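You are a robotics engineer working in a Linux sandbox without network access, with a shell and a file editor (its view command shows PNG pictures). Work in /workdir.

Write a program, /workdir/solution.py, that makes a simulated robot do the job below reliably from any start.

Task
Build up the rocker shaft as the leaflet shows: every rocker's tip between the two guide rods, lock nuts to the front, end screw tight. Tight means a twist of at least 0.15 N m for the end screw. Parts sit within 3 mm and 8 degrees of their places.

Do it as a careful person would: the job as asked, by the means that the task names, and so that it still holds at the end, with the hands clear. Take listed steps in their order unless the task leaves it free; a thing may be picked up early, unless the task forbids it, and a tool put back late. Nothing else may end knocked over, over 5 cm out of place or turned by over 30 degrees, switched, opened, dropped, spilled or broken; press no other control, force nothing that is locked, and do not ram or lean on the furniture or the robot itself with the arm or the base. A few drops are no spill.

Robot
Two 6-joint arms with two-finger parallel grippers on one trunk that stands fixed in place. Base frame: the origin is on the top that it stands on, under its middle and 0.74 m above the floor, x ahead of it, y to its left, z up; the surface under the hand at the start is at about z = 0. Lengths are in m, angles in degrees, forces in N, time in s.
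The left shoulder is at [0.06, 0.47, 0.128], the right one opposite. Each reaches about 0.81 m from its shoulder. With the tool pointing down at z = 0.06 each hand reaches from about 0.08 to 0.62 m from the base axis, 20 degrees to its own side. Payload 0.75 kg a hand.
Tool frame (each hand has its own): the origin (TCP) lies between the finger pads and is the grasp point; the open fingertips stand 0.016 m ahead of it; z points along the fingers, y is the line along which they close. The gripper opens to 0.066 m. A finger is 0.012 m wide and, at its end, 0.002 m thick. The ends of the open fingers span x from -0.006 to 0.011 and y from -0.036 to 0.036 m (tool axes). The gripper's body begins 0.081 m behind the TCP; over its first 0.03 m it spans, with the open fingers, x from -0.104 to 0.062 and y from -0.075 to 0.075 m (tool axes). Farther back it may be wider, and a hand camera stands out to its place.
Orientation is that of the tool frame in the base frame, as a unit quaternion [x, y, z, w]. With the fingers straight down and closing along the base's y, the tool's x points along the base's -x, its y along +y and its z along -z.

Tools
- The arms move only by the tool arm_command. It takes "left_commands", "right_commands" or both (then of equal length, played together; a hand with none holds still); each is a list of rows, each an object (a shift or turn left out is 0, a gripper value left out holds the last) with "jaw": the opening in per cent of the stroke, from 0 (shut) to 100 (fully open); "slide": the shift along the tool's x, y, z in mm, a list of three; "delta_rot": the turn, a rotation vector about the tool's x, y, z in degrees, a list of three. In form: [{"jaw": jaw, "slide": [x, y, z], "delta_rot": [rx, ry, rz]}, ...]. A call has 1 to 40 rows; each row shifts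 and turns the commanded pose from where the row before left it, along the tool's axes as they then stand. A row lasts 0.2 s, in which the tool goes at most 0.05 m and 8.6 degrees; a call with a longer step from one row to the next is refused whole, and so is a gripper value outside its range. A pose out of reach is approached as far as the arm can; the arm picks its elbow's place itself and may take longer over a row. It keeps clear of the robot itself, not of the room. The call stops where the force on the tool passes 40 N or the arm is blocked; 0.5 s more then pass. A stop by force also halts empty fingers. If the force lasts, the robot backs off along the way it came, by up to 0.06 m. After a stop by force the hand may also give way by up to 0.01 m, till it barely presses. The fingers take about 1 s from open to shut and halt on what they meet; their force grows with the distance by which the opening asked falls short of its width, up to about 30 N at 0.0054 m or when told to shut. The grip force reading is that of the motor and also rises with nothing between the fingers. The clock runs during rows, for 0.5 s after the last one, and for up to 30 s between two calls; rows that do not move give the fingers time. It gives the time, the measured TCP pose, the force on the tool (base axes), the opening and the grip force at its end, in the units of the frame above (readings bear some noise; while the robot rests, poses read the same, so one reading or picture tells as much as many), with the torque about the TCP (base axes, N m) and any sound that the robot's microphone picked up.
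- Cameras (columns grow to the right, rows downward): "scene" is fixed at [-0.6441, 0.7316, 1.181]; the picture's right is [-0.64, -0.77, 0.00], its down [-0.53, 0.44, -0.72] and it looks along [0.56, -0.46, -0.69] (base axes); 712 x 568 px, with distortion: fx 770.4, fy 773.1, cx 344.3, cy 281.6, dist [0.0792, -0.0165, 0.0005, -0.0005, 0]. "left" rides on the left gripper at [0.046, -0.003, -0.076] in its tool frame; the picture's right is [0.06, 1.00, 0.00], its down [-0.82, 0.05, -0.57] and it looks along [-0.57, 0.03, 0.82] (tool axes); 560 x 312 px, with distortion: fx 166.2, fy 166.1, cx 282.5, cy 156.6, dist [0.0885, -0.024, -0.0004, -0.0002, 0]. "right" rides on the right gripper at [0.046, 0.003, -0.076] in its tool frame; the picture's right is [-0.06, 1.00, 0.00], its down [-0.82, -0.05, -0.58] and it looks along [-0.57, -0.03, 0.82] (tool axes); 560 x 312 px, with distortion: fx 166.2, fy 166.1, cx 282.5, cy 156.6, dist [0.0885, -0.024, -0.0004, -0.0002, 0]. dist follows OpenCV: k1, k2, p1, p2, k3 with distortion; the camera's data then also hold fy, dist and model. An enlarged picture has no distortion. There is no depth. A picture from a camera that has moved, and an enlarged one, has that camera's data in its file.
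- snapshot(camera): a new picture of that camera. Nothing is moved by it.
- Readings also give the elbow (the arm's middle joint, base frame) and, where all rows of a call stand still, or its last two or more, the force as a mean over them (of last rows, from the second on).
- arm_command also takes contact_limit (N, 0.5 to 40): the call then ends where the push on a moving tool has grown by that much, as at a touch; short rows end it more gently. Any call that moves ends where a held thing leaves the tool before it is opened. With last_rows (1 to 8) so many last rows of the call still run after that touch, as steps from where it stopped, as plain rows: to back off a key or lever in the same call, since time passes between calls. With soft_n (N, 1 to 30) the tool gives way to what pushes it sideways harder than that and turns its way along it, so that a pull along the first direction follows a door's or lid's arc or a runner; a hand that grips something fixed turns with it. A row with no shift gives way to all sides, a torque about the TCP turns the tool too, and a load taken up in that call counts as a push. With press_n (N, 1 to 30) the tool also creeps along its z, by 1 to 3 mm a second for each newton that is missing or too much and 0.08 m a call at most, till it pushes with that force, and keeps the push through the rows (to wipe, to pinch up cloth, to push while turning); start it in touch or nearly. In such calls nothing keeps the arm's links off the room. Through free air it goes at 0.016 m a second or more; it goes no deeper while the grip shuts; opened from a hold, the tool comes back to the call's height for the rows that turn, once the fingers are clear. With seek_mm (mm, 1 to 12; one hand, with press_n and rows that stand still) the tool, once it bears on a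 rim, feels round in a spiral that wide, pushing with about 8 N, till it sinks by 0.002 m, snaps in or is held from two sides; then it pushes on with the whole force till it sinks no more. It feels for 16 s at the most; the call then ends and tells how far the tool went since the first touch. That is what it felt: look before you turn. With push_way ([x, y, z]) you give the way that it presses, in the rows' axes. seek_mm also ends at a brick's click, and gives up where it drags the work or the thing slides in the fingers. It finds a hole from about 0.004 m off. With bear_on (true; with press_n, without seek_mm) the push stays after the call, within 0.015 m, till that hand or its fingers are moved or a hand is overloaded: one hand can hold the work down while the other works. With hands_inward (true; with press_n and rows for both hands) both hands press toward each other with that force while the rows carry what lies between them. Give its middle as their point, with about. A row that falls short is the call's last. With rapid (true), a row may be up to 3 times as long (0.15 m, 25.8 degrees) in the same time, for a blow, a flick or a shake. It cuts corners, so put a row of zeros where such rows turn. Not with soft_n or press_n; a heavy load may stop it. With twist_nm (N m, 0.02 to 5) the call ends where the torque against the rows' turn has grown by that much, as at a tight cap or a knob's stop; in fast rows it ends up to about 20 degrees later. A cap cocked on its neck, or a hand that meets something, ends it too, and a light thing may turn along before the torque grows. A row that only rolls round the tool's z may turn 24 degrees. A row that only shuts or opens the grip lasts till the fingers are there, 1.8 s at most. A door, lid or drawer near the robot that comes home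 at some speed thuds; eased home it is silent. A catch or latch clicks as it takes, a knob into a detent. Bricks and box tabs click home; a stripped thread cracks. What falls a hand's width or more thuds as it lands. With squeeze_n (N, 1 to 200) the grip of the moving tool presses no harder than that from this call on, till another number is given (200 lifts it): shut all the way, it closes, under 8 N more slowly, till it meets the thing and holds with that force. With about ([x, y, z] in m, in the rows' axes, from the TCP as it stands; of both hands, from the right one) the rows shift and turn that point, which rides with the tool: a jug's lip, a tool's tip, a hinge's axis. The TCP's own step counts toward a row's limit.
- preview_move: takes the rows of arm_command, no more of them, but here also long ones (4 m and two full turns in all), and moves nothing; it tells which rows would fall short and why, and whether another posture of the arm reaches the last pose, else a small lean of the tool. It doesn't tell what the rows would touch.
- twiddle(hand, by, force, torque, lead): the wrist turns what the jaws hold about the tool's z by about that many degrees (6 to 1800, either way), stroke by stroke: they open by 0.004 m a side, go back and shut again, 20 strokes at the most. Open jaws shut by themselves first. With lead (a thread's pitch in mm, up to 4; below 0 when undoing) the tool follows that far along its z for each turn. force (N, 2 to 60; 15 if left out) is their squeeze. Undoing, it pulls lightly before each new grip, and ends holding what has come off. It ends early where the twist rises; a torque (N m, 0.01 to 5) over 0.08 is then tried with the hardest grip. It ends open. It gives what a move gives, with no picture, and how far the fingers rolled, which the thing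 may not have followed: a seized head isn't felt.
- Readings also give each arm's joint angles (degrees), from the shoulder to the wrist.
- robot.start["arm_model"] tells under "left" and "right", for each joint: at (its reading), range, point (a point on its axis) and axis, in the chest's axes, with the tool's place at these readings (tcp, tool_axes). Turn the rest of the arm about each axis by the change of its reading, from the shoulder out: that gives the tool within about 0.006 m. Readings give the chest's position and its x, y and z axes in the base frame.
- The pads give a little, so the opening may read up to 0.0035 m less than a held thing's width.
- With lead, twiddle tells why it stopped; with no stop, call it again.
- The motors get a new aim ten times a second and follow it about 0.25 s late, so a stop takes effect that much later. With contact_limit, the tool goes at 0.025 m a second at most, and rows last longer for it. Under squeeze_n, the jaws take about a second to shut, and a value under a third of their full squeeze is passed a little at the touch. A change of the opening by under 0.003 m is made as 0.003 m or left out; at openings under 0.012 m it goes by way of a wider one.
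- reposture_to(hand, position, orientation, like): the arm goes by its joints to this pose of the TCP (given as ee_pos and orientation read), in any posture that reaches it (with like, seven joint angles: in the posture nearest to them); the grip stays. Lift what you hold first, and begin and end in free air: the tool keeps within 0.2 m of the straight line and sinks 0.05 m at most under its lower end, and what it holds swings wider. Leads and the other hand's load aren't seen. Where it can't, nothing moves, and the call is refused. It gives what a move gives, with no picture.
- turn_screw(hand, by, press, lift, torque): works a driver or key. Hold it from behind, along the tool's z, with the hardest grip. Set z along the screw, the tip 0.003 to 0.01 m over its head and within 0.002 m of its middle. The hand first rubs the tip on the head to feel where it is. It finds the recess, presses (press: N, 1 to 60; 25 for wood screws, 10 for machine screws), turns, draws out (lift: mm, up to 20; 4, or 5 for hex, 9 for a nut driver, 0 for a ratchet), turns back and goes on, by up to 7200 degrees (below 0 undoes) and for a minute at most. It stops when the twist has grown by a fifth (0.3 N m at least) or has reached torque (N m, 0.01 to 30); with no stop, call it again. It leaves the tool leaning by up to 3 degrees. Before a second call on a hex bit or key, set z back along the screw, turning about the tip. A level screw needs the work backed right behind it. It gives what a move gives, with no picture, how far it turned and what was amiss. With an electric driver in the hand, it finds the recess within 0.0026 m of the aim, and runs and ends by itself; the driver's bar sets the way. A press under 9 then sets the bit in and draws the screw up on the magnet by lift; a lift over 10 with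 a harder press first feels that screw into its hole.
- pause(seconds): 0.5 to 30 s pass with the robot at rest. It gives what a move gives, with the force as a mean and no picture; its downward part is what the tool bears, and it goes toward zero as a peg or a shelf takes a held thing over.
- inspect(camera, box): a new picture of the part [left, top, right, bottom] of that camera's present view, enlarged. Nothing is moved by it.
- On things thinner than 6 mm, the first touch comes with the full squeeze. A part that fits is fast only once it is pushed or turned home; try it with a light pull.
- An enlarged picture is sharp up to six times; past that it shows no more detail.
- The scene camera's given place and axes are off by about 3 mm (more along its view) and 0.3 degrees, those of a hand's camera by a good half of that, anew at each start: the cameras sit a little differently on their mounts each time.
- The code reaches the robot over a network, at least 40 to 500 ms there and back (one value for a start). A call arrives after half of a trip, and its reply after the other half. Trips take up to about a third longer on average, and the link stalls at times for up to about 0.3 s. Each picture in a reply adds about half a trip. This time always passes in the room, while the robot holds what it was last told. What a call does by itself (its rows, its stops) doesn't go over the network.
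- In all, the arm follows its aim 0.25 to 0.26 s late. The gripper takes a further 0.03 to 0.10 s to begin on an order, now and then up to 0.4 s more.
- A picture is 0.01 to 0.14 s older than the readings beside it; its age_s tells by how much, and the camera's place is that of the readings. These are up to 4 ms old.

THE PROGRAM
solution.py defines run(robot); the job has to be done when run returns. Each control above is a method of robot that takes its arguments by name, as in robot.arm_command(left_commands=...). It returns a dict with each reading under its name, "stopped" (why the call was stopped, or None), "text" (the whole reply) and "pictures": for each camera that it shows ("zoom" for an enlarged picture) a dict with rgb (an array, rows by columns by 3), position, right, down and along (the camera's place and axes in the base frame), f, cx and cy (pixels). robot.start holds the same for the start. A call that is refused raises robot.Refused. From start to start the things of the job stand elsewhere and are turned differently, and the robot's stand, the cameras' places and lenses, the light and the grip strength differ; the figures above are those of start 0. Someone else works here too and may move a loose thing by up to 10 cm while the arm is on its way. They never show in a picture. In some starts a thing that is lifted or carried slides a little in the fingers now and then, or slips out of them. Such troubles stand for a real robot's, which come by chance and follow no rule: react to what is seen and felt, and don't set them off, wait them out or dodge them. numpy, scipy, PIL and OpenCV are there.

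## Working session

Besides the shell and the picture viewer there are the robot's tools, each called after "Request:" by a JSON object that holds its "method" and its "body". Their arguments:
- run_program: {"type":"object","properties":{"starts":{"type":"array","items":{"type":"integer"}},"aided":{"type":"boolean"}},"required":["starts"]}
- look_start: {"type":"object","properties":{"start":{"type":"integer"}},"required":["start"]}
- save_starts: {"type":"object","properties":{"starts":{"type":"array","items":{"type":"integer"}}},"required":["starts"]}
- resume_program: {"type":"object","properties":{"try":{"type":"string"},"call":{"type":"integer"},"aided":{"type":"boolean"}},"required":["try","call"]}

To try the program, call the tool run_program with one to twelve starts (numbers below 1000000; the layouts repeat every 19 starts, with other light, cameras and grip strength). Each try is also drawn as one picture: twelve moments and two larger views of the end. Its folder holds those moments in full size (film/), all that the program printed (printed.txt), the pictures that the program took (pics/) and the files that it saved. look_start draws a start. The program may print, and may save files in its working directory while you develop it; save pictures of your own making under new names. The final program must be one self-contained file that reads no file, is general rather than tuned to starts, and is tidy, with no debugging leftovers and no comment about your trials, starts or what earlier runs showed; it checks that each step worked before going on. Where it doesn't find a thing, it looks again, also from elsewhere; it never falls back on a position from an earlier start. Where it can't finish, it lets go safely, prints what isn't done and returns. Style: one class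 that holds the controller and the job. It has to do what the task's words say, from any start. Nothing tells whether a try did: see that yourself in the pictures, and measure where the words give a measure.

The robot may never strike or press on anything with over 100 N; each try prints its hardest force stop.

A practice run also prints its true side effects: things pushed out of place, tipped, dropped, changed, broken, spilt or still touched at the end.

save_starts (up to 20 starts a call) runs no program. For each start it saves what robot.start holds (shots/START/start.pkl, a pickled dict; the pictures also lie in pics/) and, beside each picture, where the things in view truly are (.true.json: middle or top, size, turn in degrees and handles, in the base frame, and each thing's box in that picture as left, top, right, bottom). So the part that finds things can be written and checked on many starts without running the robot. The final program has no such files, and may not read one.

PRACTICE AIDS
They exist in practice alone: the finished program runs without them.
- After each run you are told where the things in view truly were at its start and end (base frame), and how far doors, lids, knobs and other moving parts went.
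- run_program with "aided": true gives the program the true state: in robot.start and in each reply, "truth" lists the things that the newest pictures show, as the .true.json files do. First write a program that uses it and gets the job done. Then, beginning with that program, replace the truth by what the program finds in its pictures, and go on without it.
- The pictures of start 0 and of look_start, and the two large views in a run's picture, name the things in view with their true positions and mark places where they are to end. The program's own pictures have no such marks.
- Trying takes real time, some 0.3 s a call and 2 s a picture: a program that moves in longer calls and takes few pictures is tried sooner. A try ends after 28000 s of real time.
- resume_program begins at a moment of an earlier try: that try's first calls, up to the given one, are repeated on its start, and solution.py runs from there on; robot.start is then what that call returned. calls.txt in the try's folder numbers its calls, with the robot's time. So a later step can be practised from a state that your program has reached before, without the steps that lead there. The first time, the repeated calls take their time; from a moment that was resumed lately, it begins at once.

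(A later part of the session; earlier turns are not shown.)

```bash
cd /workdir/dev; cat src/e_hand.py
```

```text
    # Planning.

    @staticmethod
    def grips(part, leans):
        """The tool's poses in the part's frame. A part that is upside down is best taken from far aside."""
        options, rest = [], part.lies or STANDING[part.kind]
        best_lean = 60 if part.toppled and not part.lies else 30
        for (point, heading, width, cost, *side_lean), lean in product(rest.grips, leans):
            R, slant = rest.R.T @ leaning(heading, lean, *side_lean), np.sin(np.radians(lean))
            point = np.r_[point[:2], max(point[2], 2.4 + 3.7 * abs(slant) - rest.height)] @ rest.R
            grip = Record(p=point - R @ (FINGERTIP - [3 * slant, 0, 0]), R=R, point=point, width=width,
                          cost=cost + (abs(lean) - best_lean) ** 2 / 100 + 2 * (lean < 0))
            handle_in_the_way, tip_unseen = R[2, 2] < -0.72, above_view(-grip.p @ R)
            if part.kind != 'key' or not (handle_in_the_way if part.lies else tip_unseen):
                options.append(grip)
        return options

    @staticmethod
    def hooks(part, tip, leans):
        """Grips of no width that put a tip, given in tool axes, into a part's bore or behind a part that lies.

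        Each comes with the directions in which it can draw the part.
        """
        directions = level(circle(1), 0)
        places = [((part.form.height - 4) * UP, directions)] if part.kind in ORDER else []
        if part.lies:
            middle = part.form.corners.mean(0)
            spread = (middle - part.form.corners) @ part.R.T
            places = [(middle - ((spread @ way).max() + 7) * way @ part.R, [way])
                      for way in directions if way @ ([260, 0, 0] - part.p) > -60]
        rest = (part.lies or STANDING[part.kind]).R
        turns = [(rest.T @ leaning(heading, lean), lean) for heading, lean in product(range(0, 360, 10), leans)]
        return [Record(p=point - R @ tip, R=R, width=0, directions=ways, cost=(lean / 25) ** 2 + 2 * (lean < 0))
                for (point, ways), (R, lean) in product(places, turns)]

    def grip_on(self, part):
        """The grip on a held part as it truly is."""
        return Record(p=-part.p @ part.R, R=part.R.T, width=self.opening(part.hand))

    @staticmethod
    def way_out(grip, part, R):
        """The direction in which the open hand leaves a part that is turned by R."""
        return -R @ grip.R[:, 2] if grip.width and (part.toppled or part.kind == 'key') else UP

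    def posture(self, hand, grip, p, R, spare=1.5):
        """Joint readings for this grip on a part in the given pose, or None."""
        return self.reach(hand, p + R @ grip.p, R @ grip.R, spare)

    @staticmethod
    def strain(q):
        """A cost that grows as the wrist twists, the arm stretches and joints near their limits."""
        margins = np.minimum(q - JOINT_MIN, JOINT_MAX - q)
        nearness = np.maximum(1 - margins / [5, 10, 35, 10, 20, 15], 0)
        return (q[3] / 45) ** 2 + (q[5] / 120) ** 2 + 3 * np.sum(nearness ** 2)

    def access(self, hand, grip, part, p, R, slack=0.):
        """The widest opening with which the hand can come to a part in this pose and lift it, or None.

        With it comes a cost that grows as the hand's room gets scarce.
        """
        shifts = [self.way_out(grip, part, R) * way for way in (0, 20, HOVER)] + [(20 if part.mounted else HOVER) * UP]
        postures = [self.posture(hand, grip, p + shift, R, 1.2 - slack) for shift in shifts]
        if any(q is None for q in postures):
            return None
        for gap, cost in ((20, 0), (13, 1), (8, 5)) if grip.width else [(0, 0)]:
            opening = min(grip.width + gap, STROKE)
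            if self.clearance(hand, postures[0], opening, [part]) > -slack:
                room = min(self.clearance(hand, q, opening, [part]) for q in postures[1:3])
                if room > -slack:
                    return Record(opening=opening, cost=cost + 0.6 * max(10 - room, 0))
        return None

    def plans(self, part, grips, place=None, hands=SIDE):
        """The ways in which a hand can take a part, where it is or at that place, the best first."""
        p, R = (place or part).p, (place or part).R
        plans, ready = [], []
        for hand, grip in product(hands, grips):
            q = self.posture(hand, grip, p, R, 1.2)
            if q is not None:
                failed = sum(max(1 - np.linalg.norm(q - tried) / 40, 0) for tried in part.spurned)
                plans.append(Record(part=part, hand=hand, grip=grip, q=q,
                                    cost=grip.cost + self.strain(q) + 2 * (SIDE[hand] * p[1] < 0) + 8 * failed))
        for plan in sorted(plans, key=cost_of):
            while ready and ready[0].cost <= plan.cost:
                yield ready.pop(0)
            access = self.access(plan.hand, plan.grip, part, p, R)
            if access:
                plan.opening, plan.cost = access.opening, plan.cost + access.cost
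                ready = sorted(ready + [plan], key=cost_of)
        yield from ready

    def on_shaft(self, z):
        return self.jig.p + z * UP

    def next_height(self):
        if len(self.stack) >= ORDER.index('cap'):
            return CAP_SEAT
        return SEAT + sum(part.form.height for part in self.stack)

    def lift_aim(self, lift, z, back=0.):
        """The lifting hand's aim with its fingertips' upper corners at that height."""
        R = self.jig.R @ leaning(lift.skew - 90 * lift.side, np.interp(z, (SEAT, LIFT_TOP), lift.leans))
        corner = self.on_shaft(z) + self.jig.R[:, 1] * lift.under - R[:, 2] * [1, 1, 0] * back / np.hypot(*R[:2, 2])
        return aim_at(corner - R @ TIP_CORNER, R, TIP_CORNER, CENTRED)

    def plan_lift(self, hand, kind):
        """How this hand can carry a part down the shaft on its fingertips, or None.

        From the free side the fingers fork round the shaft or reach under a rocker's tail.
        From between the rods they can only reach under a rocker's tip.
        """
        side = SIDE[hand] * np.sign(self.jig.R[1, 1])
        if kind not in ROCKERS and side < 0:
            return None
        under, opening = (0, 21) if kind not in ROCKERS else (20, 4) if side > 0 else (-31, 4)
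        lifts = []
        for gap, skew, leans in product((18, 45), (0, 8, -8), product((44, 50, 56), (50, 56, 62))):
            lift = Record(hand=hand, side=side, under=under, opening=opening, skew=skew, leans=leans,
                          bottom=min(self.next_height() + gap, LIFT_TOP))
            descent = [(z, 0) for z in np.linspace(LIFT_TOP, lift.bottom, 7)]
            places = [(LIFT_TOP, LIFT_BACK), *descent, (lift.bottom, LIFT_BACK)]
            postures = [self.reach_aim(hand, self.lift_aim(lift, *place), 1.5) for place in places]
            if all(q is not None for q in postures) and np.abs(np.diff(postures, axis=0)).max() < 35:
                lifts.append((gap / 3 + abs(skew) / 4 + max(map(self.strain, postures)), lift, postures))
        return next((lift for _, lift, postures in sorted(lifts, key=lambda option: option[0])
                     if all(self.clearance(hand, q, opening + 3 * (not under)) > -0.5 for q in postures[::-1])), None)

    def can_thread(self, hand):
        """A part that would fall far down the shaft needs the other hand to carry it down."""
        return self.next_height() > THREADED - SHORT_FALL or self.lifts[OTHER[hand]] is not None

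    def seat_on_shaft(self, hand, grip, part):
        """The turn, and the lowest height, at which this grip can bring a part onto the shaft."""
        if not self.can_thread(hand) or not 12 < lean_of(grip.R) < 46:
            return None
        if part.kind in ROUND:
            turns = [turn(2, -SIDE[hand] * (90 + swing) - yaw_of(grip.R)) for swing in (0, 15, -15, 30, 45, 60)]
        else:
            turns = [self.jig.R @ turn(2, -90)]
        for R in turns:
            if self.posture(hand, grip, self.on_shaft(SHAFT_TOP + HOVER), R) is not None:
                for z in np.maximum(THREADED + np.array([0, 5, 10]), self.next_height()):
                    q = self.posture(hand, grip, self.on_shaft(z), R)
                    if q is not None and self.clearance(hand, q, grip.width + 8, [part, *self.stack[-1:]]) > 0:
                        return Record(R=R, z=z)
        return None

    def delivers(self, hand, grip, part):
        """Whether this grip can bring a part to where it has to go; for the key that is the block."""
        if part.kind == 'screw':
            return 15 < lean_of(grip.R) < 48 and self.screw_turns(hand, grip)
        if part.kind == 'key':
            tip_shows = grip.width < 10 or lean_of(grip.R) < 0
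            return tip_shows and grip.R[2, 2] < -0.4 and self.home_turns(hand, grip)
        return not part.toppled and self.seat_on_shaft(hand, grip, part)

    def direct_plan(self, part, place=None):
        """A plan that takes a part straight to its place, from where it is or from that place, or None."""
        leans = ALL_LEANS if part.kind not in ORDER else () if part.toppled else THREADING_LEANS
        return next((plan for plan in self.plans(part, self.grips(part, leans), place)
                     if self.delivers(plan.hand, plan.grip, part)), None)

    @staticmethod
    def landing(grip, part):
        """The turn and the height in which a grip leaves a part on the table.

        A toppled part is turned as far toward upright as the table lets the hand go, and drops
        the rest of the way. The screw and the key can only lie.
        """
        if part.kind not in ORDER:
            goal = LYING[part.kind][0].R
        elif part.toppled:
            goal = turn(0, 0 if part.lies and grip.R[2, 2] < 0 else 180)
        else:
            return np.eye(3), 0.
        axis, hand = np.cross(UP, goal @ grip.R[:, 2]), hand_points(grip.width + 20)
        for tilt in range(0, 120, 3):
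            R = from_rotvec(axis * tilt / (np.linalg.norm(axis) + 1e-9)) @ goal
            height = 2 - (part.form.corners @ R[2]).min()
            if (height + (grip.p + hand @ grip.R.T) @ R[2] > np.interp(hand[:, 2], [-81, 0], [11, 2.5])).all():
                break
        return R, height

    def free_places(self, hand, grip, part):
        """Places where this grip can put a part down, first those handy for a hand that can bring it to its place."""
        spots = np.array(list(product(range(120, 480, 25), range(-350, 351, 25), [8.])))
        rooms = self.distance(spots, [body for body in self.bodies if body is not part])
        finishes = SIDE[hand] * self.needed('block').p[1] > 0 if part.kind == 'key' else self.can_thread(hand)
        handy = self.jig.p * [0, 1, 0] + [290, SIDE[hand] * (170 if finishes else -130), 0]
        (rest, height), places = self.landing(grip, part), []
        size = max(part.form.solids[0].size, 0.65 * part.form.height)
        for (spot, room), yaw in product(zip(spots * [1, 1, 0], rooms), range(-180, 180, 30)):
            R = self.jig.R @ turn(2, yaw - 90) @ rest
            p = spot + height * UP - R[:, 2] * [1, 1, 0] * part.form.height / 2
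            q = self.posture(hand, grip, p, R, 4) if room > size + 22 else None
            if q is not None:
                awkward = -room / 15 if part.toppled else (part.kind not in ROUND) * (yaw / 60) ** 2
                places.append(Record(p=p, R=R, cost=self.strain(q) + np.linalg.norm(spot - handy) / 60 + awkward))
        for place in sorted(places, key=cost_of)[:300 if part.kind not in ORDER else 80]:
            access = self.access(hand, grip, part, place.p, place.R)
            if access and access.cost < (6 if part.toppled else 2):
                place.opening = access.opening
                yield place

    def staging_place(self, hand, grip, part):
        """A free place where this grip can put a part down so that a better one can take it up."""
        for place in self.free_places(hand, grip, part):
            plan = self.direct_plan(part, place)
            if plan and plan.cost < (DETOUR if part.kind in ORDER else AWKWARD) - 4:
                return place
        return None

    def choose(self, parts):
        """The best plan to take any of these parts, or None."""
        best = min(filter(None, map(self.direct_plan, parts)), key=cost_of, default=None)
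        if best and (best.cost < DETOUR or best.part.kind not in ORDER):
            return best
        plans = [plan for part in parts for plan in islice(self.plans(part, self.grips(part, ALL_LEANS)), 4)]
        for plan in sorted(plans, key=cost_of):
            if best and best.cost < plan.cost + DETOUR:
                break
            if any(self.free_places(plan.hand, plan.grip, plan.part)):
                return plan
        return best

    def raking_plan(self, part, hooks, hands=SIDE):
        """A plan to draw a part toward the middle of a hand's reach by one of these hooks, or None."""
        others = [body for body in self.bodies if body is not part and body.hand is None]
        for plan in islice(self.plans(part, hooks, hands=hands), 60 if part.lies else 6):
            toward = np.array([260, SIDE[plan.hand] * 170, 0]) - part.p
            ways = [length * direction for length in (40, 70, 100, 130) for direction in plan.grip.directions]
            for plan.way in sorted(ways, key=lambda way: np.linalg.norm(toward - way)):
                spots = part.p + np.linspace(0, plan.way, 6)[1:]
                room = self.distance(level(np.r_[[part.p], spots][:, :2], 8), others)
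                if (np.linalg.norm(toward - plan.way) < np.linalg.norm(toward) - 20
                        and room.min() >= min(part.form.solids[0].size + 8, room[0] - 1)
                        and all(self.access(plan.hand, plan.grip, part, p, part.R) for p in spots)):
                    return plan
        return None

    def can_rake(self, part):
        return self.raking_plan(part, self.hooks(part, FINGERTIP, ALL_LEANS))

    def clearing_plan(self, part):
        """A plan to take away a neighbour that keeps a part from being drawn nearer, or None."""
        everything = self.bodies
        for other in self.loose():
            if other is not part and np.linalg.norm(other.p - part.p) < 130:
                self.forget(other)
                helps, self.bodies = self.can_rake(part), everything
                plan = helps and self.choose([other])
                if plan and plan.cost < AWKWARD:
                    return plan
        return None

    # Handling.

    @staticmethod
    def aim_for(part, p, R, point=np.zeros(3), weights=SQUARELY):
        """The aim that gives the held part this pose; point is the part's point that matters."""
        return aim_at(p - R @ part.R.T @ part.p, R @ part.R.T, part.p + part.R @ point, weights)

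    def reach_aim(self, hand, aim, spare=0.):
        return self.reach(hand, aim.p, aim.R, spare)

    def sees(self, view, body, landmarks=()):
        return any(found is body for found in self.track(view, [body, *landmarks])[0])

    def close_up(self, hand, part):
        p, R = self.pose(part)
        return self.look_at(hand, p + R[:, 2] * part.form.height / 2, 30 + part.form.height / 3)

    def follow_slip(self, view, key, reach, rolls):
        """Searches how far the held key has slid and swung between the fingers, and rolled about its handle.

        Its long sides match wherever it slides to, and would hold a fit back.
        """
        edges, (p, R) = self.edges(view, key, spacing=4), self.tool(key.hand)
        if len(edges.points) < 15:
            return
        field, steps = edge_field(view.image, 2), np.arange(-reach, reach + 0.1, 0.5)
        slides, options = np.array(list(product(steps, [0], steps))), []
        for roll, swing in product(rolls, range(-14, 15)):
            axes = turn(1, swing) @ key.R @ turn(0, roll)
            origin = FINGERTIP + turn(1, swing) @ (key.p + key.R @ HANDLE - FINGERTIP) - axes @ HANDLE
            pixels = self.project(view, p + (origin + edges.local @ axes.T + slides[:, None]) @ R.T)
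            sizes = np.linalg.norm(slides, axis=1) + 0.6 * np.hypot(swing, roll)
            scores = edge_strength(field, pixels, edges.normals).mean(1) - 0.006 * sizes
            best = scores.argmax()
            options.append(Record(score=scores[best], size=sizes[best], p=origin + slides[best], R=axes))
        slip = max(options, key=score_of)
        if slip.size > 1.2:
            key.p, key.R = slip.p, slip.R
            self.doubt(key, IN_HAND)

    def see_held(self, part, landmarks=()):
        """Measures how a part sits in the fingers."""
        view = self.close_up(part.hand, part)
        if part.kind == 'key':
            for reach, rolls in ((8, [0]), (1, range(-14, 15)), (4, [0])):
                self.follow_slip(view, part, reach, rolls)
        if not self.sees(view, part, landmarks):
            raise self.Failed(f'the {part.kind} is not where the hand took it')

    def approach(self, plan):
        """Brings a hand to its grip, after looking whether the part is still there and the hand still has room."""
        hand, grip, part = plan.hand, plan.grip, plan.part
        support = [] if part.kind in ORDER or part.lies else self.stack[-2:] if part.mounted else [self.the('block')]

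        def aim(way):
            return aim_at(part.p + part.R @ grip.p + way * self.way_out(grip, part, part.R), part.R @ grip.R)

        def look():
            if not (self.knows(part) and (self.sees(self.close_up(hand, part), part, support) or self.held(hand))):
                if not part.mounted:
                    self.lose(support[0] if support else part)
                raise self.Failed(f'the {part.kind} is no longer where it was')

        part.spurned.append(plan.q)
        self.take_turn(hand)
        self.travel(hand, self.reach_aim(hand, aim(HOVER)), plan.opening)
        if not part.mounted:
            self.update(self.look_at(hand, part.p, 75))
        look()
        access = self.access(hand, grip, part, part.p, part.R, 1.2)
        if not access or access.opening < plan.opening or self.misfit(hand, aim(HOVER)) > 20:
            part.spurned.pop()
            raise self.Failed(f'the {part.kind} needs another grip')
        self.slide(hand, aim(14))
        look()
        self.settle(hand, aim(14), 1.5)
        self.slide(hand, aim(0.5), 6)
        self.settle(hand, aim(0), 1.5, 5 if grip.width else 2, False)

    def pick(self, plan):
        hand, grip, part = plan.hand, plan.grip, plan.part
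        self.approach(plan)
        self.set_jaws(hand, 0, squeeze_n=200)
        if not 0.6 * grip.width - 1.5 < self.opening(hand) < grip.width + 5:
            self.set_jaws(hand, plan.opening)
            self.shift(hand, self.way_out(grip, part, part.R) * HOVER)
            raise self.Failed(f'the fingers did not catch the {part.kind}')
        if part.kind in ROCKERS and not part.lies:          # the jaws swing it round till its flanks lie against them
            skew = wrap(2 * yaw_of(grip.R)) / 2
            part.R = part.R @ turn(2, skew - np.clip(skew, -FLANK, FLANK))
        p, R = self.tool(hand)
        rise, part.mounted = 20 if part.mounted else HOVER, False
        part.came_from, part.spurned = Record(p=part.p, R=part.R, opening=plan.opening), []
        part.hand, part.p, part.R = hand, (part.p - p) @ R, R.T @ part.R
        part.p[1] -= (part.p + part.R @ grip.point)[1]
        self.doubt(part, IN_HAND)
        self.draw_up(hand, p[2] + rise, 10 if part.kind in ORDER else 5)
        self.see_held(part)

    def draw_up(self, hand, z, speed):
        """Lifts the hand to that height. A load that jams in its hole is eased, so that it can right itself."""
        for _ in range(3):
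            self.shift(hand, (z - self.tool(hand)[0][2]) * UP, speed)
            if self.tool(hand)[0][2] > z - 12:
                return
            self.anchor(hand)
            for squeeze in (LIGHT_GRIP, 200):
                self.set_jaws(hand, 0, squeeze_n=squeeze)
        raise self.Failed('the load does not come up')

    def rake(self, part):
        """Draws a part that no grip reaches well nearer, with the shut fingertips or else with the key."""
        def with_key(hand, grip):
            hooks = self.hooks(part, (5 * UP - grip.p) @ grip.R, lean_of(grip.R) - np.arange(15, 51, 5))
            return self.raking_plan(part, hooks, [hand])

        plan = self.can_rake(part)
        if not plan and part.kind in ORDER:
            key = self.key_in_block()
            grips = [grip for grip in self.grips(key, (-45, -35, -25)) if abs(grip.R[2, 1]) < 0.1]
            fetch = next((plan for plan in self.plans(key, grips)
                          if self.home_turns(plan.hand, plan.grip) and with_key(plan.hand, plan.grip)), None)
            if fetch:
                self.pick(fetch)
                plan = with_key(key.hand, self.grip_on(key))
        if not plan:
            self.lose(part)
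            raise self.Failed(f'the {part.kind} is out of reach')
        self.approach(plan)
        self.shift(plan.hand, plan.way, 4)
        self.shift(plan.hand, HOVER * UP)
        part.p = part.p + plan.way
        self.lose(part)

    def let_go(self, part, opening):
        hand = part.hand
        part.p, part.R = self.pose(part)
        part.hand = None
        self.set_jaws(hand, opening)

    def put_down(self, part):
        """Stands a held part on the table, where a good grip can take it up again if there is such a place."""
        hand, grip = part.hand, self.grip_on(part)
        place = self.staging_place(hand, grip, part) or next(self.free_places(hand, grip, part), part.came_from)

        def aim(height):
            return self.aim_for(part, place.p + height * UP, place.R)

        self.travel(hand, self.reach_aim(hand, aim(HOVER)))
        seen = self.sees(self.close_up(hand, part), part)
        self.slide(hand, aim(8))
        self.settle(hand, aim(6), 2)
        self.slide(hand, aim(-1.5), 4, False)
        if part.toppled and part.kind in ORDER and abs(place.R[2, 2]) < 0.6:
            self.set_jaws(hand, 0, squeeze_n=2)
            self.shift(hand, -8 * self.tool(hand)[1][:, 2] * [1, 1, 0] - 3 * UP, 3)     # a drag helps it over
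        self.let_go(part, place.opening)
        self.shift(hand, self.way_out(grip, part, part.R) * HOVER)
        if part.toppled or part.kind not in ORDER or not seen:
            self.fallen.add(part.kind)
            self.lose(part)
        else:
            part.p, part.R = part.p * [1, 1, 0], turn(2, yaw_of(part.R))
            self.doubt(part, [3, 3] + ON_TABLE[2:])
            self.update(self.look_at(hand, part.p, 60))

    def align(self, part, R, height, tolerance):
        """Brings the held part to that height over the shaft, going by what the hand's camera shows."""
        for _ in range(4):
            self.see_held(part, [self.jig])
            aim = self.aim_for(part, self.on_shaft(SHAFT_TOP + height), R, weights=CENTRED)
            if self.misfit(part.hand, aim) < tolerance:
                return
            self.settle(part.hand, aim, 0.8 * tolerance, 3)

    def thread(self, part, seat):
        """Slides the held part onto the shaft as far as the hand can go."""
        hand = part.hand

        def aim(z):
            return self.aim_for(part, self.on_shaft(z), seat.R)

        def height():
            return self.pose(part)[0][2]

        self.travel(hand, self.reach_aim(hand, aim(SHAFT_TOP + 22)))
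        self.align(part, seat.R, 22, 4)
        self.slide(hand, aim(SHAFT_TOP + 6))
        self.align(part, seat.R, 6, 0.9)
        for _ in range(3):
            if height() > SHAFT_TOP - 2.5:
                self.nudge(hand, aim(SHAFT_TOP - 6), False)
        if height() > SHAFT_TOP - 2.5:
            raise self.Failed(f'the {part.kind} did not go onto the shaft')
        self.set_jaws(hand, 0, squeeze_n=LIGHT_GRIP)
        for _ in range(7):
            if height() > seat.z + 2.5:
                self.nudge(hand, aim(max(height() - 9, seat.z)), False)
        if height() > seat.z + 5:
            raise self.Failed(f'the {part.kind} stuck on the shaft')

    def reach_under(self, lift):
        """Brings the lifting hand's fingertips in under the part that the other hand holds."""
        hand = lift.hand
        self.travel(hand, self.reach_aim(hand, self.lift_aim(lift, LIFT_TOP, LIFT_BACK)), lift.opening)
        for back, tolerance in ((14, 1.2), (0, 1.5)):
            self.sight_jig(lift, LIFT_TOP + 15)
            self.slide(hand, self.lift_aim(lift, LIFT_TOP, back), 6)
            self.settle(hand, self.lift_aim(lift, LIFT_TOP, back), tolerance, 3)

    def sight_jig(self, lift, z):
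        self.track(self.look_at(lift.hand, self.on_shaft(z), 50), [self.jig])

    def carry_down(self, lift):
        """Lowers the lifting hand along the shaft and draws it out from under its load."""
        hand = lift.hand
        stops = np.linspace(LIFT_TOP, lift.bottom, int((LIFT_TOP - lift.bottom) / 55) + 2)
        for high, low in zip(stops, stops[1:]):
            if high < LIFT_TOP:
                self.sight_jig(lift, high)
            way = [self.reach_aim(hand, self.lift_aim(lift, z), -0.8) for z in np.linspace(high, low, 7)[1:]]
            if any(q is None for q in way) or not self.glide(hand, way, 12, False):
                break
        p, R = self.tool(hand)
        self.slide(hand, self.lift_aim(lift, (p + R @ TIP_CORNER)[2], LIFT_BACK), 6)

    def take_or_rake(self, parts):
        """Takes one of these parts up, or else makes one easier to take."""
        plan = self.choose(parts)
        part = plan.part if plan else max(parts, key=lambda part: part.p[0])
        if not plan or plan.cost >= AWKWARD:
            plan = None if self.can_rake(part) else self.clearing_plan(part) or plan
        if plan:
            self.pick(plan)
        else:
            self.rake(part)

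    def put_away(self, thing):
        if thing.kind == 'key':
            self.put_key_back()
        else:
            self.put_down(thing)

    def fetch(self, kind):
        """Gets a part of this kind into a hand, by a grip that can bring it to its place."""
        for _ in range(10):
            part = next(filter(None, map(self.held, SIDE)), None)
            if part is None:
                self.take_or_rake(self.search(f'the {kind}', lambda: self.loose(kind)))
            elif part.kind != kind:
                self.put_away(part)
            elif self.delivers(part.hand, self.grip_on(part), part):
                return part
            else:
                self.put_down(part)
        raise self.Failed(f'no grip on the {kind} reaches its place')

    def slid_home(self, kind):
        """Takes a part that slipped out right over the shaft into the stack if it is plainly seen there."""
        if self.lost_at is None or np.linalg.norm((self.lost_at - self.jig.p)[:2]) > 25:
            return False
        part = self.new_body(kind, self.on_shaft(self.next_height()), yaw_of(self.jig.R) - 90)
        part.mounted = True
        self.bodies.append(part)
        if self.seated(part, (0, 0, 25, -25), 0.7):
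            self.stack.append(part)
            self.lost_at = None
            return True
        self.forget(part)
        return False

    def mount(self, number):
        """Puts the leaflet's part of that number onto the shaft."""
        kind = ORDER[number - 1]
        if len(self.stack) == number or self.slid_home(kind):
            return
        self.lifts = {hand: self.plan_lift(hand, kind) for hand in SIDE}
        part = self.fetch(kind)
        seat = self.seat_on_shaft(part.hand, self.grip_on(part), part)
        hand = part.hand
        lift = self.next_height() <= THREADED - SHORT_FALL and self.lifts[OTHER[hand]]
        self.thread(part, seat)
        if lift:
            self.reach_under(lift)
        self.let_go(part, self.opening(hand) + 9)
        part.mounted, part.p, part.R = True, self.on_shaft(self.next_height()), seat.R
        self.stack.append(part)
        self.shift(hand, (SHAFT_TOP + 45 - self.tool(hand)[0][2]) * UP)
        if lift:
            self.carry_down(lift)
        self.witness = lift.hand if lift else hand

    def seated(self, part, headings, least=0.):
        """Looks whether a part sits on its seat, with more than the least agreement.

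        The hands take turns to look, from these headings; None is from where the witness is.
        """
        seat, R = part.p[2], part.R
        for heading in headings:
            if heading is not None:
                hand, axes = OTHER[self.witness], leaning(heading + SIDE[self.witness] * 90, 50)
                q, self.witness = self.reach(hand, self.on_shaft(seat + 35) - axes @ (FINGERTIP + 75 * UP), axes), hand
                if q is None:
                    continue
                self.take_turn(hand)
                self.travel(hand, q, STROKE)
            self.doubt(part, [0.2, 0.2, 2, 0.2, 0.2, 3])
            view = self.look_at(self.witness, part.p + part.form.height * UP, 50)
            seen = self.sees(view, part, [self.jig]) and abs(part.p[2] - seat) < 3
            seen = seen and self.agreement(view, part) > least
            part.p = self.on_shaft(seat)
            if seen:
                part.state = self.jig.state                 # from now on it is one with the jig
                return True
            part.R = R
        return False

    def check_seat(self):
        part = self.stack[-1]
        if part.state is not self.jig.state and not self.seated(part, (None, 0, 25, -25)):
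            raise self.Failed(f'the {part.kind} is not on its seat')
```

```bash
cd /workdir/dev; cat src/d_move.py
```

```text
    # Keeping clear.

    def distance(self, points, bodies):
        """A lower bound on each point's distance from these bodies."""
        nearest = np.full(len(points), 100.)
        for body in bodies:
            p, R = self.pose(body)
            local = (points - p) @ R
            for solid in body.form.solids:
                boxed = np.linalg.norm(np.maximum(np.maximum(solid.low - local, local - solid.high), 0), axis=1)
                close = boxed < nearest
                if close.any():
                    planar = (local[close] @ solid.planes[:, :3].T + solid.planes[:, 3]).max(1)
                    apart = np.where(boxed[close] > 0, np.maximum(planar, boxed[close]), planar)
                    nearest[close] = np.minimum(nearest[close], apart)
        return nearest

    def clearance(self, hand, q, opening, ignore=(), beside=False):
        """How much more room than they need the hand, its load and the forearm have at this posture.

        beside: the other hand stays where it is now.
        """
        p, R = self.tool(hand, q)
        loads = [wire(solid, 12) @ body.R.T + body.p for body in self.bodies
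                 if body.hand == hand and all(body is not other for other in ignore) for solid in body.form.solids]
        local = np.concatenate([hand_points(opening), *loads])
        needs = np.interp(local[:, 2], [-81, 0], [7, 2])
        wrist, (read_p, read_R, elbow) = p - R[:, 2] * WRIST_TO_TCP, forward(hand, q)
        links = np.r_[np.linspace(p - R[:, 2] * 130, wrist, 4), np.linspace(wrist, elbow, 10)]
        x, y, z = (read_p + local @ read_R.T - SHOULDER * [1, SIDE[hand], 0]).T
        guarded = np.maximum(np.hypot(x, y) - GUARD_RADIUS, z - GUARD_TOP)
        points, needs = np.r_[p + local @ R.T, links], np.r_[needs, np.full(len(links), 50.)]
        others = [body for body in self.bodies if body.hand != hand and all(body is not other for other in ignore)]
        room = self.distance(points, others + self.limbs(OTHER[hand]) * beside)
        return min((np.minimum(room, points[:, 2]) - needs).min(), guarded.min())

    def steps_between(self, hand, start, goal, shift, angle):
        middle = (start + goal) / 2
        poses = [forward(hand, q) for q in (start, (start + middle) / 2, middle, (middle + goal) / 2, goal)]
        shares = [max(np.linalg.norm(b[0] - a[0]) / shift, np.linalg.norm(to_rotvec(b[1] @ a[1].T)) / angle)
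                  for a, b in zip(poses, poses[1:])]
        return int(np.ceil(4 * max(*shares, 0.01)))

    def route(self, hand, goal, opening):
        """Postures to pass through on a clear way to the goal."""
        start = self.joints(hand)
        ends = [(self.tool(hand, q)[0], self.clearance(hand, q, opening, beside=True) - 1) for q in (start, goal)]
        verdicts = {}

        def clear(a, b, margin):
            key = a.tobytes(), b.tobytes(), margin
            if key not in verdicts:
                postures = np.linspace(a, b, self.steps_between(hand, a, b, 18, 7) + 1)
                verdicts[key] = all(self.clearance(hand, q, opening, beside=True) > min(
                    margin, *(room + 0.15 * np.linalg.norm(self.tool(hand, q)[0] - p) for p, room in ends))
                    for q in postures[np.argsort(np.arange(len(postures)) % 4, kind='stable')])
            return verdicts[key]

        def raised(q):
            p, R = self.tool(hand, q)
            options = [self.reach(hand, p + rise * UP + shift, R) for rise in (40, 100, 180, 260)
                       for shift in (0, -60 * R[:, 2], np.array([0, 50 * SIDE[hand], 0]))]
            return [q, self.shifted(hand, q, -HOVER * R[:, 2])] + [option for option in options if option is not None]

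        def length(way):
            return np.linalg.norm(np.diff(way, axis=0) * [8, 7, 6, 2, 3, 0.7], axis=1).sum()

        random = np.random.default_rng(0)
        high = np.clip((start + goal) / 2 * [1, 0, 0, 1, 0.5, 1] + [0, -10, 80, 0, 45, 0]
                       + random.normal(size=(12, 6)) * [12, 12, 15, 10, 15, 10], JOINT_MIN, JOINT_MAX)
        ways = [[start, a, *via, b, goal] for a, b in product(raised(start), raised(goal))
                for via in [[]] + [[q] for q in high]]
        for margin, way in product((14, 7, 2, 0), sorted(ways, key=length)):
            if all(clear(a, b, margin) for a, b in zip(way, way[1:])):
                return [b for a, b in zip(way, way[1:]) if b is not a]
        raise self.Failed('no clear way for the arm')

    # Moving.

    def rows_for(self, hand, commands):
        """Rows count in steps of 0.1 mm and 0.01 degrees, so each makes up for the rounding before it."""
        (p, R), rows = self.arms[hand].aimed, []
        for q in commands:
            goal, axes, _ = forward(hand, q)
            slide, spin = ((goal - p) @ R).round(1), to_rotvec(R.T @ axes).round(2)
            rows.append({'slide': slide.tolist(), 'delta_rot': spin.tolist()})
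            p, R = p + R @ slide, R @ from_rotvec(spin)
        self.arms[hand].aimed = p, R
        return rows

    def lead(self, hand, q, direction):
        """How far its command is ahead of each joint that moves in that direction."""
        arm, load = self.arms[hand], gravity_load(hand, q)
        return SAG * load + arm.lag + direction * (PLAY + PLAY_BY_LOAD * np.abs(load) + arm.play)

    def anchor(self, hand):
        """Rows go on from the last command, so a command that isn't known is set anew."""
        q = self.joints(hand)
        self.arms[hand].command = q + self.lead(hand, q, 0)
        self.arms[hand].aimed = p, R = forward(hand, self.arms[hand].command)[:2]
        self.reply = self.robot.reposture_to(hand=hand, position=(p / 1000).tolist(), like=np.insert(q, 2, 0).tolist(),
                                             orientation=Rotation.from_matrix(R).as_quat().tolist())

    def send(self, hand, commands):
        """Plays joint commands, one a row; tells whether they ran to their end."""
        arm = self.arms[hand]
        for first in range(0, len(commands), 40):
            batch = commands[first:first + 40]
            self.reply = self.robot.arm_command(**{hand + '_commands': self.rows_for(hand, batch)})
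            arm.command = batch[-1]
            if self.reply['stopped'] or 'out of reach' in self.reply['text']:
                arm.command = None
                return False
        return True

    def glide(self, hand, way, speed=30., learn=True):
        """Moves through these postures at up to speed mm a row, allowing for friction and sag.

        A joint only follows once its command leads it by its dead band, so each leg begins by
        taking that up. Where the joints then come to rest corrects the model of both.
        """
        arm = self.arms[hand]
        if arm.command is None:
            self.anchor(hand)
        q, commands = self.joints(hand), [arm.command]
        for goal in way:
            direction = np.sign(goal - q) * (np.abs(goal - q) > 0.08)
            first, last = (np.where(direction, end + self.lead(hand, end, direction), commands[-1])
                           for end in (q, goal))
            count = self.steps_between(hand, q, goal, speed, 6)
            shares = np.arange(1, count + 1) / count
            if count > 3:
                shares = np.r_[0.4 / count, shares[:-1], 1 - 0.4 / count, 1]
            commands += [np.minimum(first + (last - first) * share, JOINT_MAX + 0.5) for share in shares]
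            q = goal
        done = self.send(hand, commands[1:] + commands[-1:])
        if done and learn:
            short = np.clip(q - self.joints(hand), -0.6, 0.6)
            arm.lag += 0.3 * np.abs(direction) * short
            arm.play += 0.15 * direction * short
        return done

    def travel(self, hand, goal, opening=None):
        if opening is not None and abs(opening - self.arms[hand].jaw) > 1:
            self.set_jaws(hand, opening)
        if goal is None:
            raise self.Failed('a place is out of reach')
        if not self.glide(hand, self.route(hand, goal, self.opening(hand))):
            raise self.Failed('the arm was stopped on its way')

    def pose_error(self, hand, aim, q=None):
        """From the tool's pose to the aim: the shift of the aim's point of the tool and the turn, weighted."""
        p, R = self.tool(hand, q)
        return np.r_[aim.p + aim.R @ aim.point - p - R @ aim.point, to_rotvec(aim.R @ R.T)] * aim.weights

    def misfit(self, hand, aim):
        return np.linalg.norm(self.pose_error(hand, aim))

    def nudge(self, hand, aim, learn=True):
        """One short move toward an aim. Each joint that moves adds scatter, so only those that pay do."""
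        q = self.joints(hand)
        error = self.pose_error(hand, aim, q)
        rates = np.array([error - self.pose_error(hand, aim, q + step) for step in 0.5 * np.eye(6)]).T / 0.5
        options = []
        for chosen in (list(c) for count in range(1, 7) for c in combinations(range(6), count)):
            step = np.zeros(6)
            step[chosen] = np.linalg.lstsq(rates[:, chosen], error, rcond=1e-3)[0]
            step = np.clip(q + step, JOINT_MIN - 0.2, JOINT_MAX + 0.2) - q
            scatter = np.sum((rates * STEP_SCATTER)[:, chosen] ** 2) + 0.01 * step @ step
            options.append((np.sum((error - rates @ step) ** 2) + 0.5 * scatter, step))
        if not self.glide(hand, [q + min(options, key=lambda option: option[0])[1]], 4, learn):
            raise self.Failed('the arm was stopped')

    def settle(self, hand, aim, tolerance, tries=6, learn=True):
        """Brings the tool to an aim close by."""
        for _ in range(tries):
            if self.misfit(hand, aim) < tolerance:
                break
            self.nudge(hand, aim, learn)

    def slide(self, hand, aim, speed=10., learn=True):
        """Moves the tool to an aim along a straight line."""
        start = self.tool(hand)[0]
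        count = int(np.linalg.norm(aim.p - start) / 45) + 1
        way = [self.reach(hand, start + (aim.p - start) * (k + 1) / count, aim.R, -0.8) for k in range(count)]
        if any(q is None for q in way):
            raise self.Failed('a place is out of reach')
        if not self.glide(hand, way, speed, learn):
            raise self.Failed('the arm was stopped')

    def shifted(self, hand, q, by):
        """The posture with the fingertips shifted from where they are at q; at a joint's end the hand leans."""
        p, R = self.tool(hand, q)
        exact, aim = self.reach(hand, p + by, R, -0.8), aim_at(p + by, R, weights=np.repeat([1, 0.3], 3))
        if exact is not None:
            return exact
        return least_squares(lambda angles: self.pose_error(hand, aim, angles), np.clip(q, JOINT_MIN, JOINT_MAX),
                             bounds=(JOINT_MIN, JOINT_MAX)).x

    def shift(self, hand, by, speed=10.):
        """Moves the fingertips along a straight line; the hand keeps its axes as far as the joints allow."""
        count = int(np.linalg.norm(by) / 45) + 1
        way = [self.shifted(hand, self.joints(hand), by * (k + 1) / count) for k in range(count)]
        if not self.glide(hand, way, speed):
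            raise self.Failed('the arm was stopped')

    def roll(self, hand, angle):
        """Turns the last joint alone, which leaves the tool's axis where it is."""
        arm = self.arms[hand]
        if arm.command is None:
            self.anchor(hand)
        goal = arm.command - [0, 0, 0, 0, 0, SIDE[hand] * angle]
        return self.send(hand, [*np.linspace(arm.command, goal, int(abs(angle) / 22) + 2)[1:], goal])

    def set_jaws(self, hand, opening, **options):
        self.arms[hand].jaw = opening = float(np.clip(opening, 0, STROKE))
        self.reply = self.robot.arm_command(**{hand + '_commands': [{'jaw': 100 * opening / STROKE}]}, **options)

    def park(self, hand):
        self.travel(hand, self.reach(hand, np.array([220., SIDE[hand] * 360, 340]), leaning(-SIDE[hand] * 90, 22)))
        self.arms[hand].command = None                      # so that small errors of the rows don't add up

    def take_turn(self, hand):
        """Gets the other arm out of this one's way."""
        other = OTHER[hand]
        p = self.tool(other)[0]
        if p[1] * SIDE[other] < 320 or p[2] < 300:
            self.park(other)
```

```bash
cd /workdir; grep -n -E "TIGHT|HANDLE|LIGHT_GRIP" dev/src/a_head.py; sed -n 1,80p runs/050_start130/printed.txt | cut -c1-220
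```

```text
49:LIGHT_GRIP = 5.                                             # N; lets a part find its own way
60:TIGHT = 0.6                                                 # N m at the wrist, 0.15 of which is its friction
220:HANDLE = np.array([0., 0., 76.])                            # the middle of the key's T-handle
235:                      hull(*[np.roll(level(polygon(width, 8, 22.5), x), 1, 1) + HANDLE
269:    'key': [(HANDLE + 4 * leaning(heading, 0, side)[:, 2] + 16 * bool(side) * turn(2, heading)[:, 0],
294:    'key': [(turn(1, angle) @ turn(2, 90), ((0, 0, 38), 0, 6), *[(HANDLE + [x, 0, 0], 90, 16) for x in (-19, 19)])
295:            for angle in (86, 180)] + [(turn(1, 67), (HANDLE, 0, 16))],
[775 t=1194 v0] MARK put_key_back 
[775 t=1194 v0] PICK key [246.48   4.16] yaw -64 right cost 5.5 36 lean -35 head -0 [ 57.4   18.94  46.23  28.83  90.52 -52.13]
[779 t=1212 v1]  track key ok p [246.66   4.53 266.21] axis [-1.78 -0.78] yaw -63.9 agree 0.49   jig [246.6    4.13]
[780 t=1214 v1]  slide [249.67  -9.24 365.47] err [-0.    0.84 -0.04 -0.18 -0.06 -0.25] F=[10.5, 13.6, 12.4] T=[-0.13, 0.2, -0.01] w=35.6 g=0.0
[781 t=1214 v2]  track key ok p [246.64   4.63 266.62] axis [-1.79 -0.66] yaw -63.7 agree 0.47   jig [246.6    4.12]
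[782 t=1215 v2]  slide [246.58  -1.85 354.83] err [-0.6  -0.53  0.5  -0.09 -0.19  0.24] F=[2.4, 2.8, 6.4] T=[-0.08, 0.14, 0.08] w=35.6 g=0.0
[783 t=1216 v2]  jaws 0 F=[-6.2, -13.1, -5.4] T=[0.2, -0.1, 0.1] w=15.1 g=32.9
[786 t=1221 v2]  jaws 0 F=[-5.3, -7.7, -6.7] T=[0.23, -0.04, 0.11] w=15.8 g=8.3
[787 t=1221 v2]  jaws 0 F=[10.1, 14.1, 13.1] T=[-0.39, 0.05, 0.1] w=14.8 g=33.2
[790 t=1225 v2]  jaws 0 F=[10.6, 14.1, 11.8] T=[-0.29, 0.05, 0.15] w=15.5 g=7.1
[791 t=1226 v2]  jaws 0 F=[-9.9, -14.2, -12.6] T=[0.34, -0.03, 0.16] w=14.8 g=32.9
[794 t=1230 v2]  jaws 0 F=[2.5, 1.7, 0.3] T=[-0.15, 0.15, 0.15] w=15.5 g=7.3
[795 t=1231 v2]  jaws 0 F=[11.4, 14.6, 12.6] T=[-0.4, 0.21, 0.24] w=14.8 g=33.1
[795 t=1231 v2] MISHAP the load does not come up ['put_key_back', 'pick', 'draw_up']
[796 t=1232 v2]  jaws 0 F=[10.2, 13.8, 9.9] T=[-0.33, 0.19, 0.23] w=14.8 g=33.2
   [797 arm_command] stopped in row 9 (right hand): the force on the tool passed its limit at 40 N (the readings are from after the stop); the commanded pose is now the measured one stops so far: 1, the hardest at 40 N |
   [798 arm_command]  stops so far: 1, the hardest at 40 N
[798 t=1235 v2]  jaws 0 F=[-8.2, -12.9, -8.3] T=[0.38, -0.12, 0.18] w=14.8 g=33.5
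[799 t=1235 v3]  track key ok p [247.61   4.24 272.26] axis [1.31 1.22] yaw -64.3 agree 0.89 inhand [38.75 -0.46 71.03] jig [246.6    4.12]
Trying again: the load does not come up
   [800 reposture_to]  stops so far: 1, the hardest at 40 N
   [801 arm_command] stopped in row 7 (right hand): the force on the tool passed its limit at 40 N (the readings are from after the stop); the commanded pose is now the measured one stops so far: 2, the hardest at 40 N |
[801 t=1238 v3] MISHAP the arm was stopped on its way ['put_key_back', 'insert', 'travel']
   [802 arm_command]  stops so far: 2, the hardest at 40 N
[802 t=1239 v3]  jaws 0 F=[-8.8, -10.8, -6.1] T=[0.14, -0.1, -0.03] w=15.1 g=33.2
   [803 arm_command]  stops so far: 2, the hardest at 40 N
[803 t=1240 v3]  jaws 0 F=[-8.9, -10.1, -5.1] T=[0.1, -0.1, -0.06] w=15.1 g=33.1
[804 t=1240 v4]  track key ok p [252.87  -4.57 271.55] axis [ 2.88 -6.45] yaw -58.8 agree 0.57 inhand [32.51  0.9  71.03] jig [246.6    4.12]
Trying again: the arm was stopped on its way
   [805 reposture_to]  stops so far: 2, the hardest at 40 N
   [806 arm_command] stopped in row 6 (right hand): the force on the tool passed its limit at 40 N (the readings are from after the stop); the commanded pose is now the measured one stops so far: 3, the hardest at 40 N |
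[806 t=1243 v4] MISHAP the arm was stopped on its way ['put_key_back', 'insert', 'travel']
   [807 arm_command]  stops so far: 3, the hardest at 40 N
[807 t=1243 v4]  jaws 0 F=[-7.0, -15.5, -6.1] T=[-0.07, -0.1, 0.0] w=14.8 g=32.8
   [808 arm_command]  stops so far: 3, the hardest at 40 N
[808 t=1244 v4]  jaws 0 F=[-8.1, -13.4, -5.5] T=[-0.04, -0.11, 0.1] w=14.8 g=32.9
[809 t=1244 v5]  track key ok p [256.14 -12.19 271.35] axis [  3.52 -12.19] yaw -54.2 agree 0.57 inhand [27.11  1.03 69.47] jig [246.6    4.12]
Trying again: the arm was stopped on its way
   [810 reposture_to]  stops so far: 3, the hardest at 40 N
   [811 arm_command]  stops so far: 3, the hardest at 40 N
[812 t=1250 v6]  track block ok p [ 349.98 -361.25   -0.01] axis [-0. -0.] yaw -67.7 agree 1.00   jig [246.6    4.12]
[813 t=1250 v7]  track key ok p [ 356.35 -343.98   65.09] axis [-1.54 -0.79] yaw -68.6 agree 0.43 inhand [ 9.65 -5.96 68.51] jig [246.6    4.12]
[813 t=1250 v7]  track block ok p [ 349.97 -361.25   -0.01] axis [0. 0.] yaw -67.7 agree 1.00   jig [246.6    4.12]
   [814 arm_command]  stops so far: 3, the hardest at 40 N
[814 t=1254 v7]  settle [ -6.38 -17.27 -13.1   -0.8    1.54   0.9 ] -> [ 1.23  0.23 -2.37  0.14  0.52  0.4 ] 1 moves
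[815 t=1254 v8]  track key ok p [ 352.92 -347.96   61.79] axis [-3.09  0.23] yaw -69.7 agree 0.55 inhand [ -3.22 -14.81  66.95] jig [246.59   4.12]
[815 t=1254 v8]  track block ok p [ 349.95 -361.28   -0.01] axis [0. 0.] yaw -67.7 agree 1.00   jig [246.59   4.12]
[816 t=1254 v9]  track key GONE p [ 352.74 -348.     61.58] axis [-3.09  0.24] yaw -69.7 agree 0.00 inhand [ -3.22 -14.81  66.94] jig [246.59   4.12]
[816 t=1254 v9]  track block ok p [ 349.95 -361.29   -0.01] axis [0. 0.] yaw -67.8 agree 1.00   jig [246.59   4.12]
   [817 arm_command]  stops so far: 3, the hardest at 40 N
[817 t=1258 v9]  nudge z 43.0 err [-0.86 -0.39 -2.2  -0.93  1.01  0.71] F=[0.8, 1.1, 3.2] T=[-0.05, 0.11, -0.08] w=14.8 g=33.0
   [818 arm_command]  stops so far: 3, the hardest at 40 N
   [819 arm_command]  stops so far: 3, the hardest at 40 N
   [820 arm_command]  stops so far: 3, the hardest at 40 N
   [821 arm_command]  stops so far: 3, the hardest at 40 N
[821 t=1262 v9]  settle [-0.86 -0.39 -6.2  -0.93  1.01  0.71] -> [-1.93 -0.08 -0.97 -0.4  -0.29  0.54] 4 moves
[822 t=1262 v10]  track block ok p [ 349.92 -361.3    -0.01] axis [0. 0.] yaw -67.8 agree 0.70   jig [246.6    4.13]
   [823 arm_command]  stops so far: 3, the hardest at 40 N
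[823 t=1263 v10]  nudge z 34.5 err [-2.18  1.03 -0.47 -0.44 -0.29 -0.33] F=[0.1, -2.3, 8.0] T=[0.18, 0.13, -0.13] w=14.8 g=32.1
   [824 arm_command]  stops so far: 3, the hardest at 40 N
[824 t=1264 v10]  nudge z 32.0 err [-2.09  1.03 -0.53 -0.45 -0.72 -0.35] F=[0.8, -1.2, 7.0] T=[0.32, 0.14, -0.11] w=14.8 g=32.3
[825 t=1264 v11]  track key ok p [ 343.14 -375.     33.98] axis [-4.65 -0.02] yaw -59.6 agree 0.35 inhand [ 4.05 -2.25 62.15] jig [246.6    4.12]
[825 t=1264 v11]  track block ok p [ 349.99 -361.3    -0.01] axis [ 0. -0.] yaw -67.7 agree 0.53   jig [246.6    4.12]
   [826 arm_command]  stops so far: 3, the hardest at 40 N
[827 t=1267 v12]  track key GONE p [ 333.84 -373.36   47.41] axis [2.08 0.3 ] yaw -59.7 agree 0.47 inhand [ 3.96  5.65 67.89] jig [246.6    4.12]
[827 t=1267 v12]  track block ok p [ 350.01 -361.29   -0.01] axis [0. 0.] yaw -67.7 agree 0.87   jig [246.6    4.12]
[827 t=1267 v12] MISHAP the key is not where the hand took it ['put_key_back', 'insert', 'see_held']
   [828 arm_command]  stops so far: 3, the hardest at 40 N
[828 t=1269 v12]  jaws 0 F=[0.1, -0.9, -0.7] T=[0.07, -0.19, 0.02] w=14.8 g=33.3
   [829 arm_command]  stops so far: 3, the hardest at 40 N
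[829 t=1270 v12]  jaws 0 F=[0.7, -0.9, -0.7] T=[0.04, -0.21, 0.0] w=14.8 g=33.3
[830 t=1270 v13]  track key GONE p [ 334.32 -373.15   47.92] axis [2.02 0.2 ] yaw -59.7 agree 0.46 inhand [ 3.96  5.65 67.89] jig [246.6    4.12]
[830 t=1270 v13] PUT DOWN
   [831 arm_command]  stops so far: 3, the hardest at 40 N
   [832 arm_command]  stops so far: 3, the hardest at 40 N
[833 t=1282 v14]  track key GONE p [ 276.27 -139.55   42.84] axis [ 22.71 -45.54] yaw 32.7 agree 0.37 inhand [ 3.96  5.65 67.89] jig [246.6    4.12]
   [834 arm_command]  stops so far: 3, the hardest at 40 N
[834 t=1283 v14]  slide [ 324.65 -174.42   51.2 ] err [ 1.28 -0.32  0.89 -0.12 -0.14 -0.26] F=[1.2, 0.5, 3.8] T=[0.0, 0.18, -0.06] w=14.8 g=33.0
   [835 arm_command]  stops so far: 3, the hardest at 40 N
[835 t=1285 v14]  slide [ 324.65 -174.42   41.7 ] err [ 1.15 -0.3   0.74 -0.07 -0.28 -0.2 ] F=[0.0, 0.7, 2.9] T=[0.0, 0.22, -0.05] w=14.8 g=32.8
```

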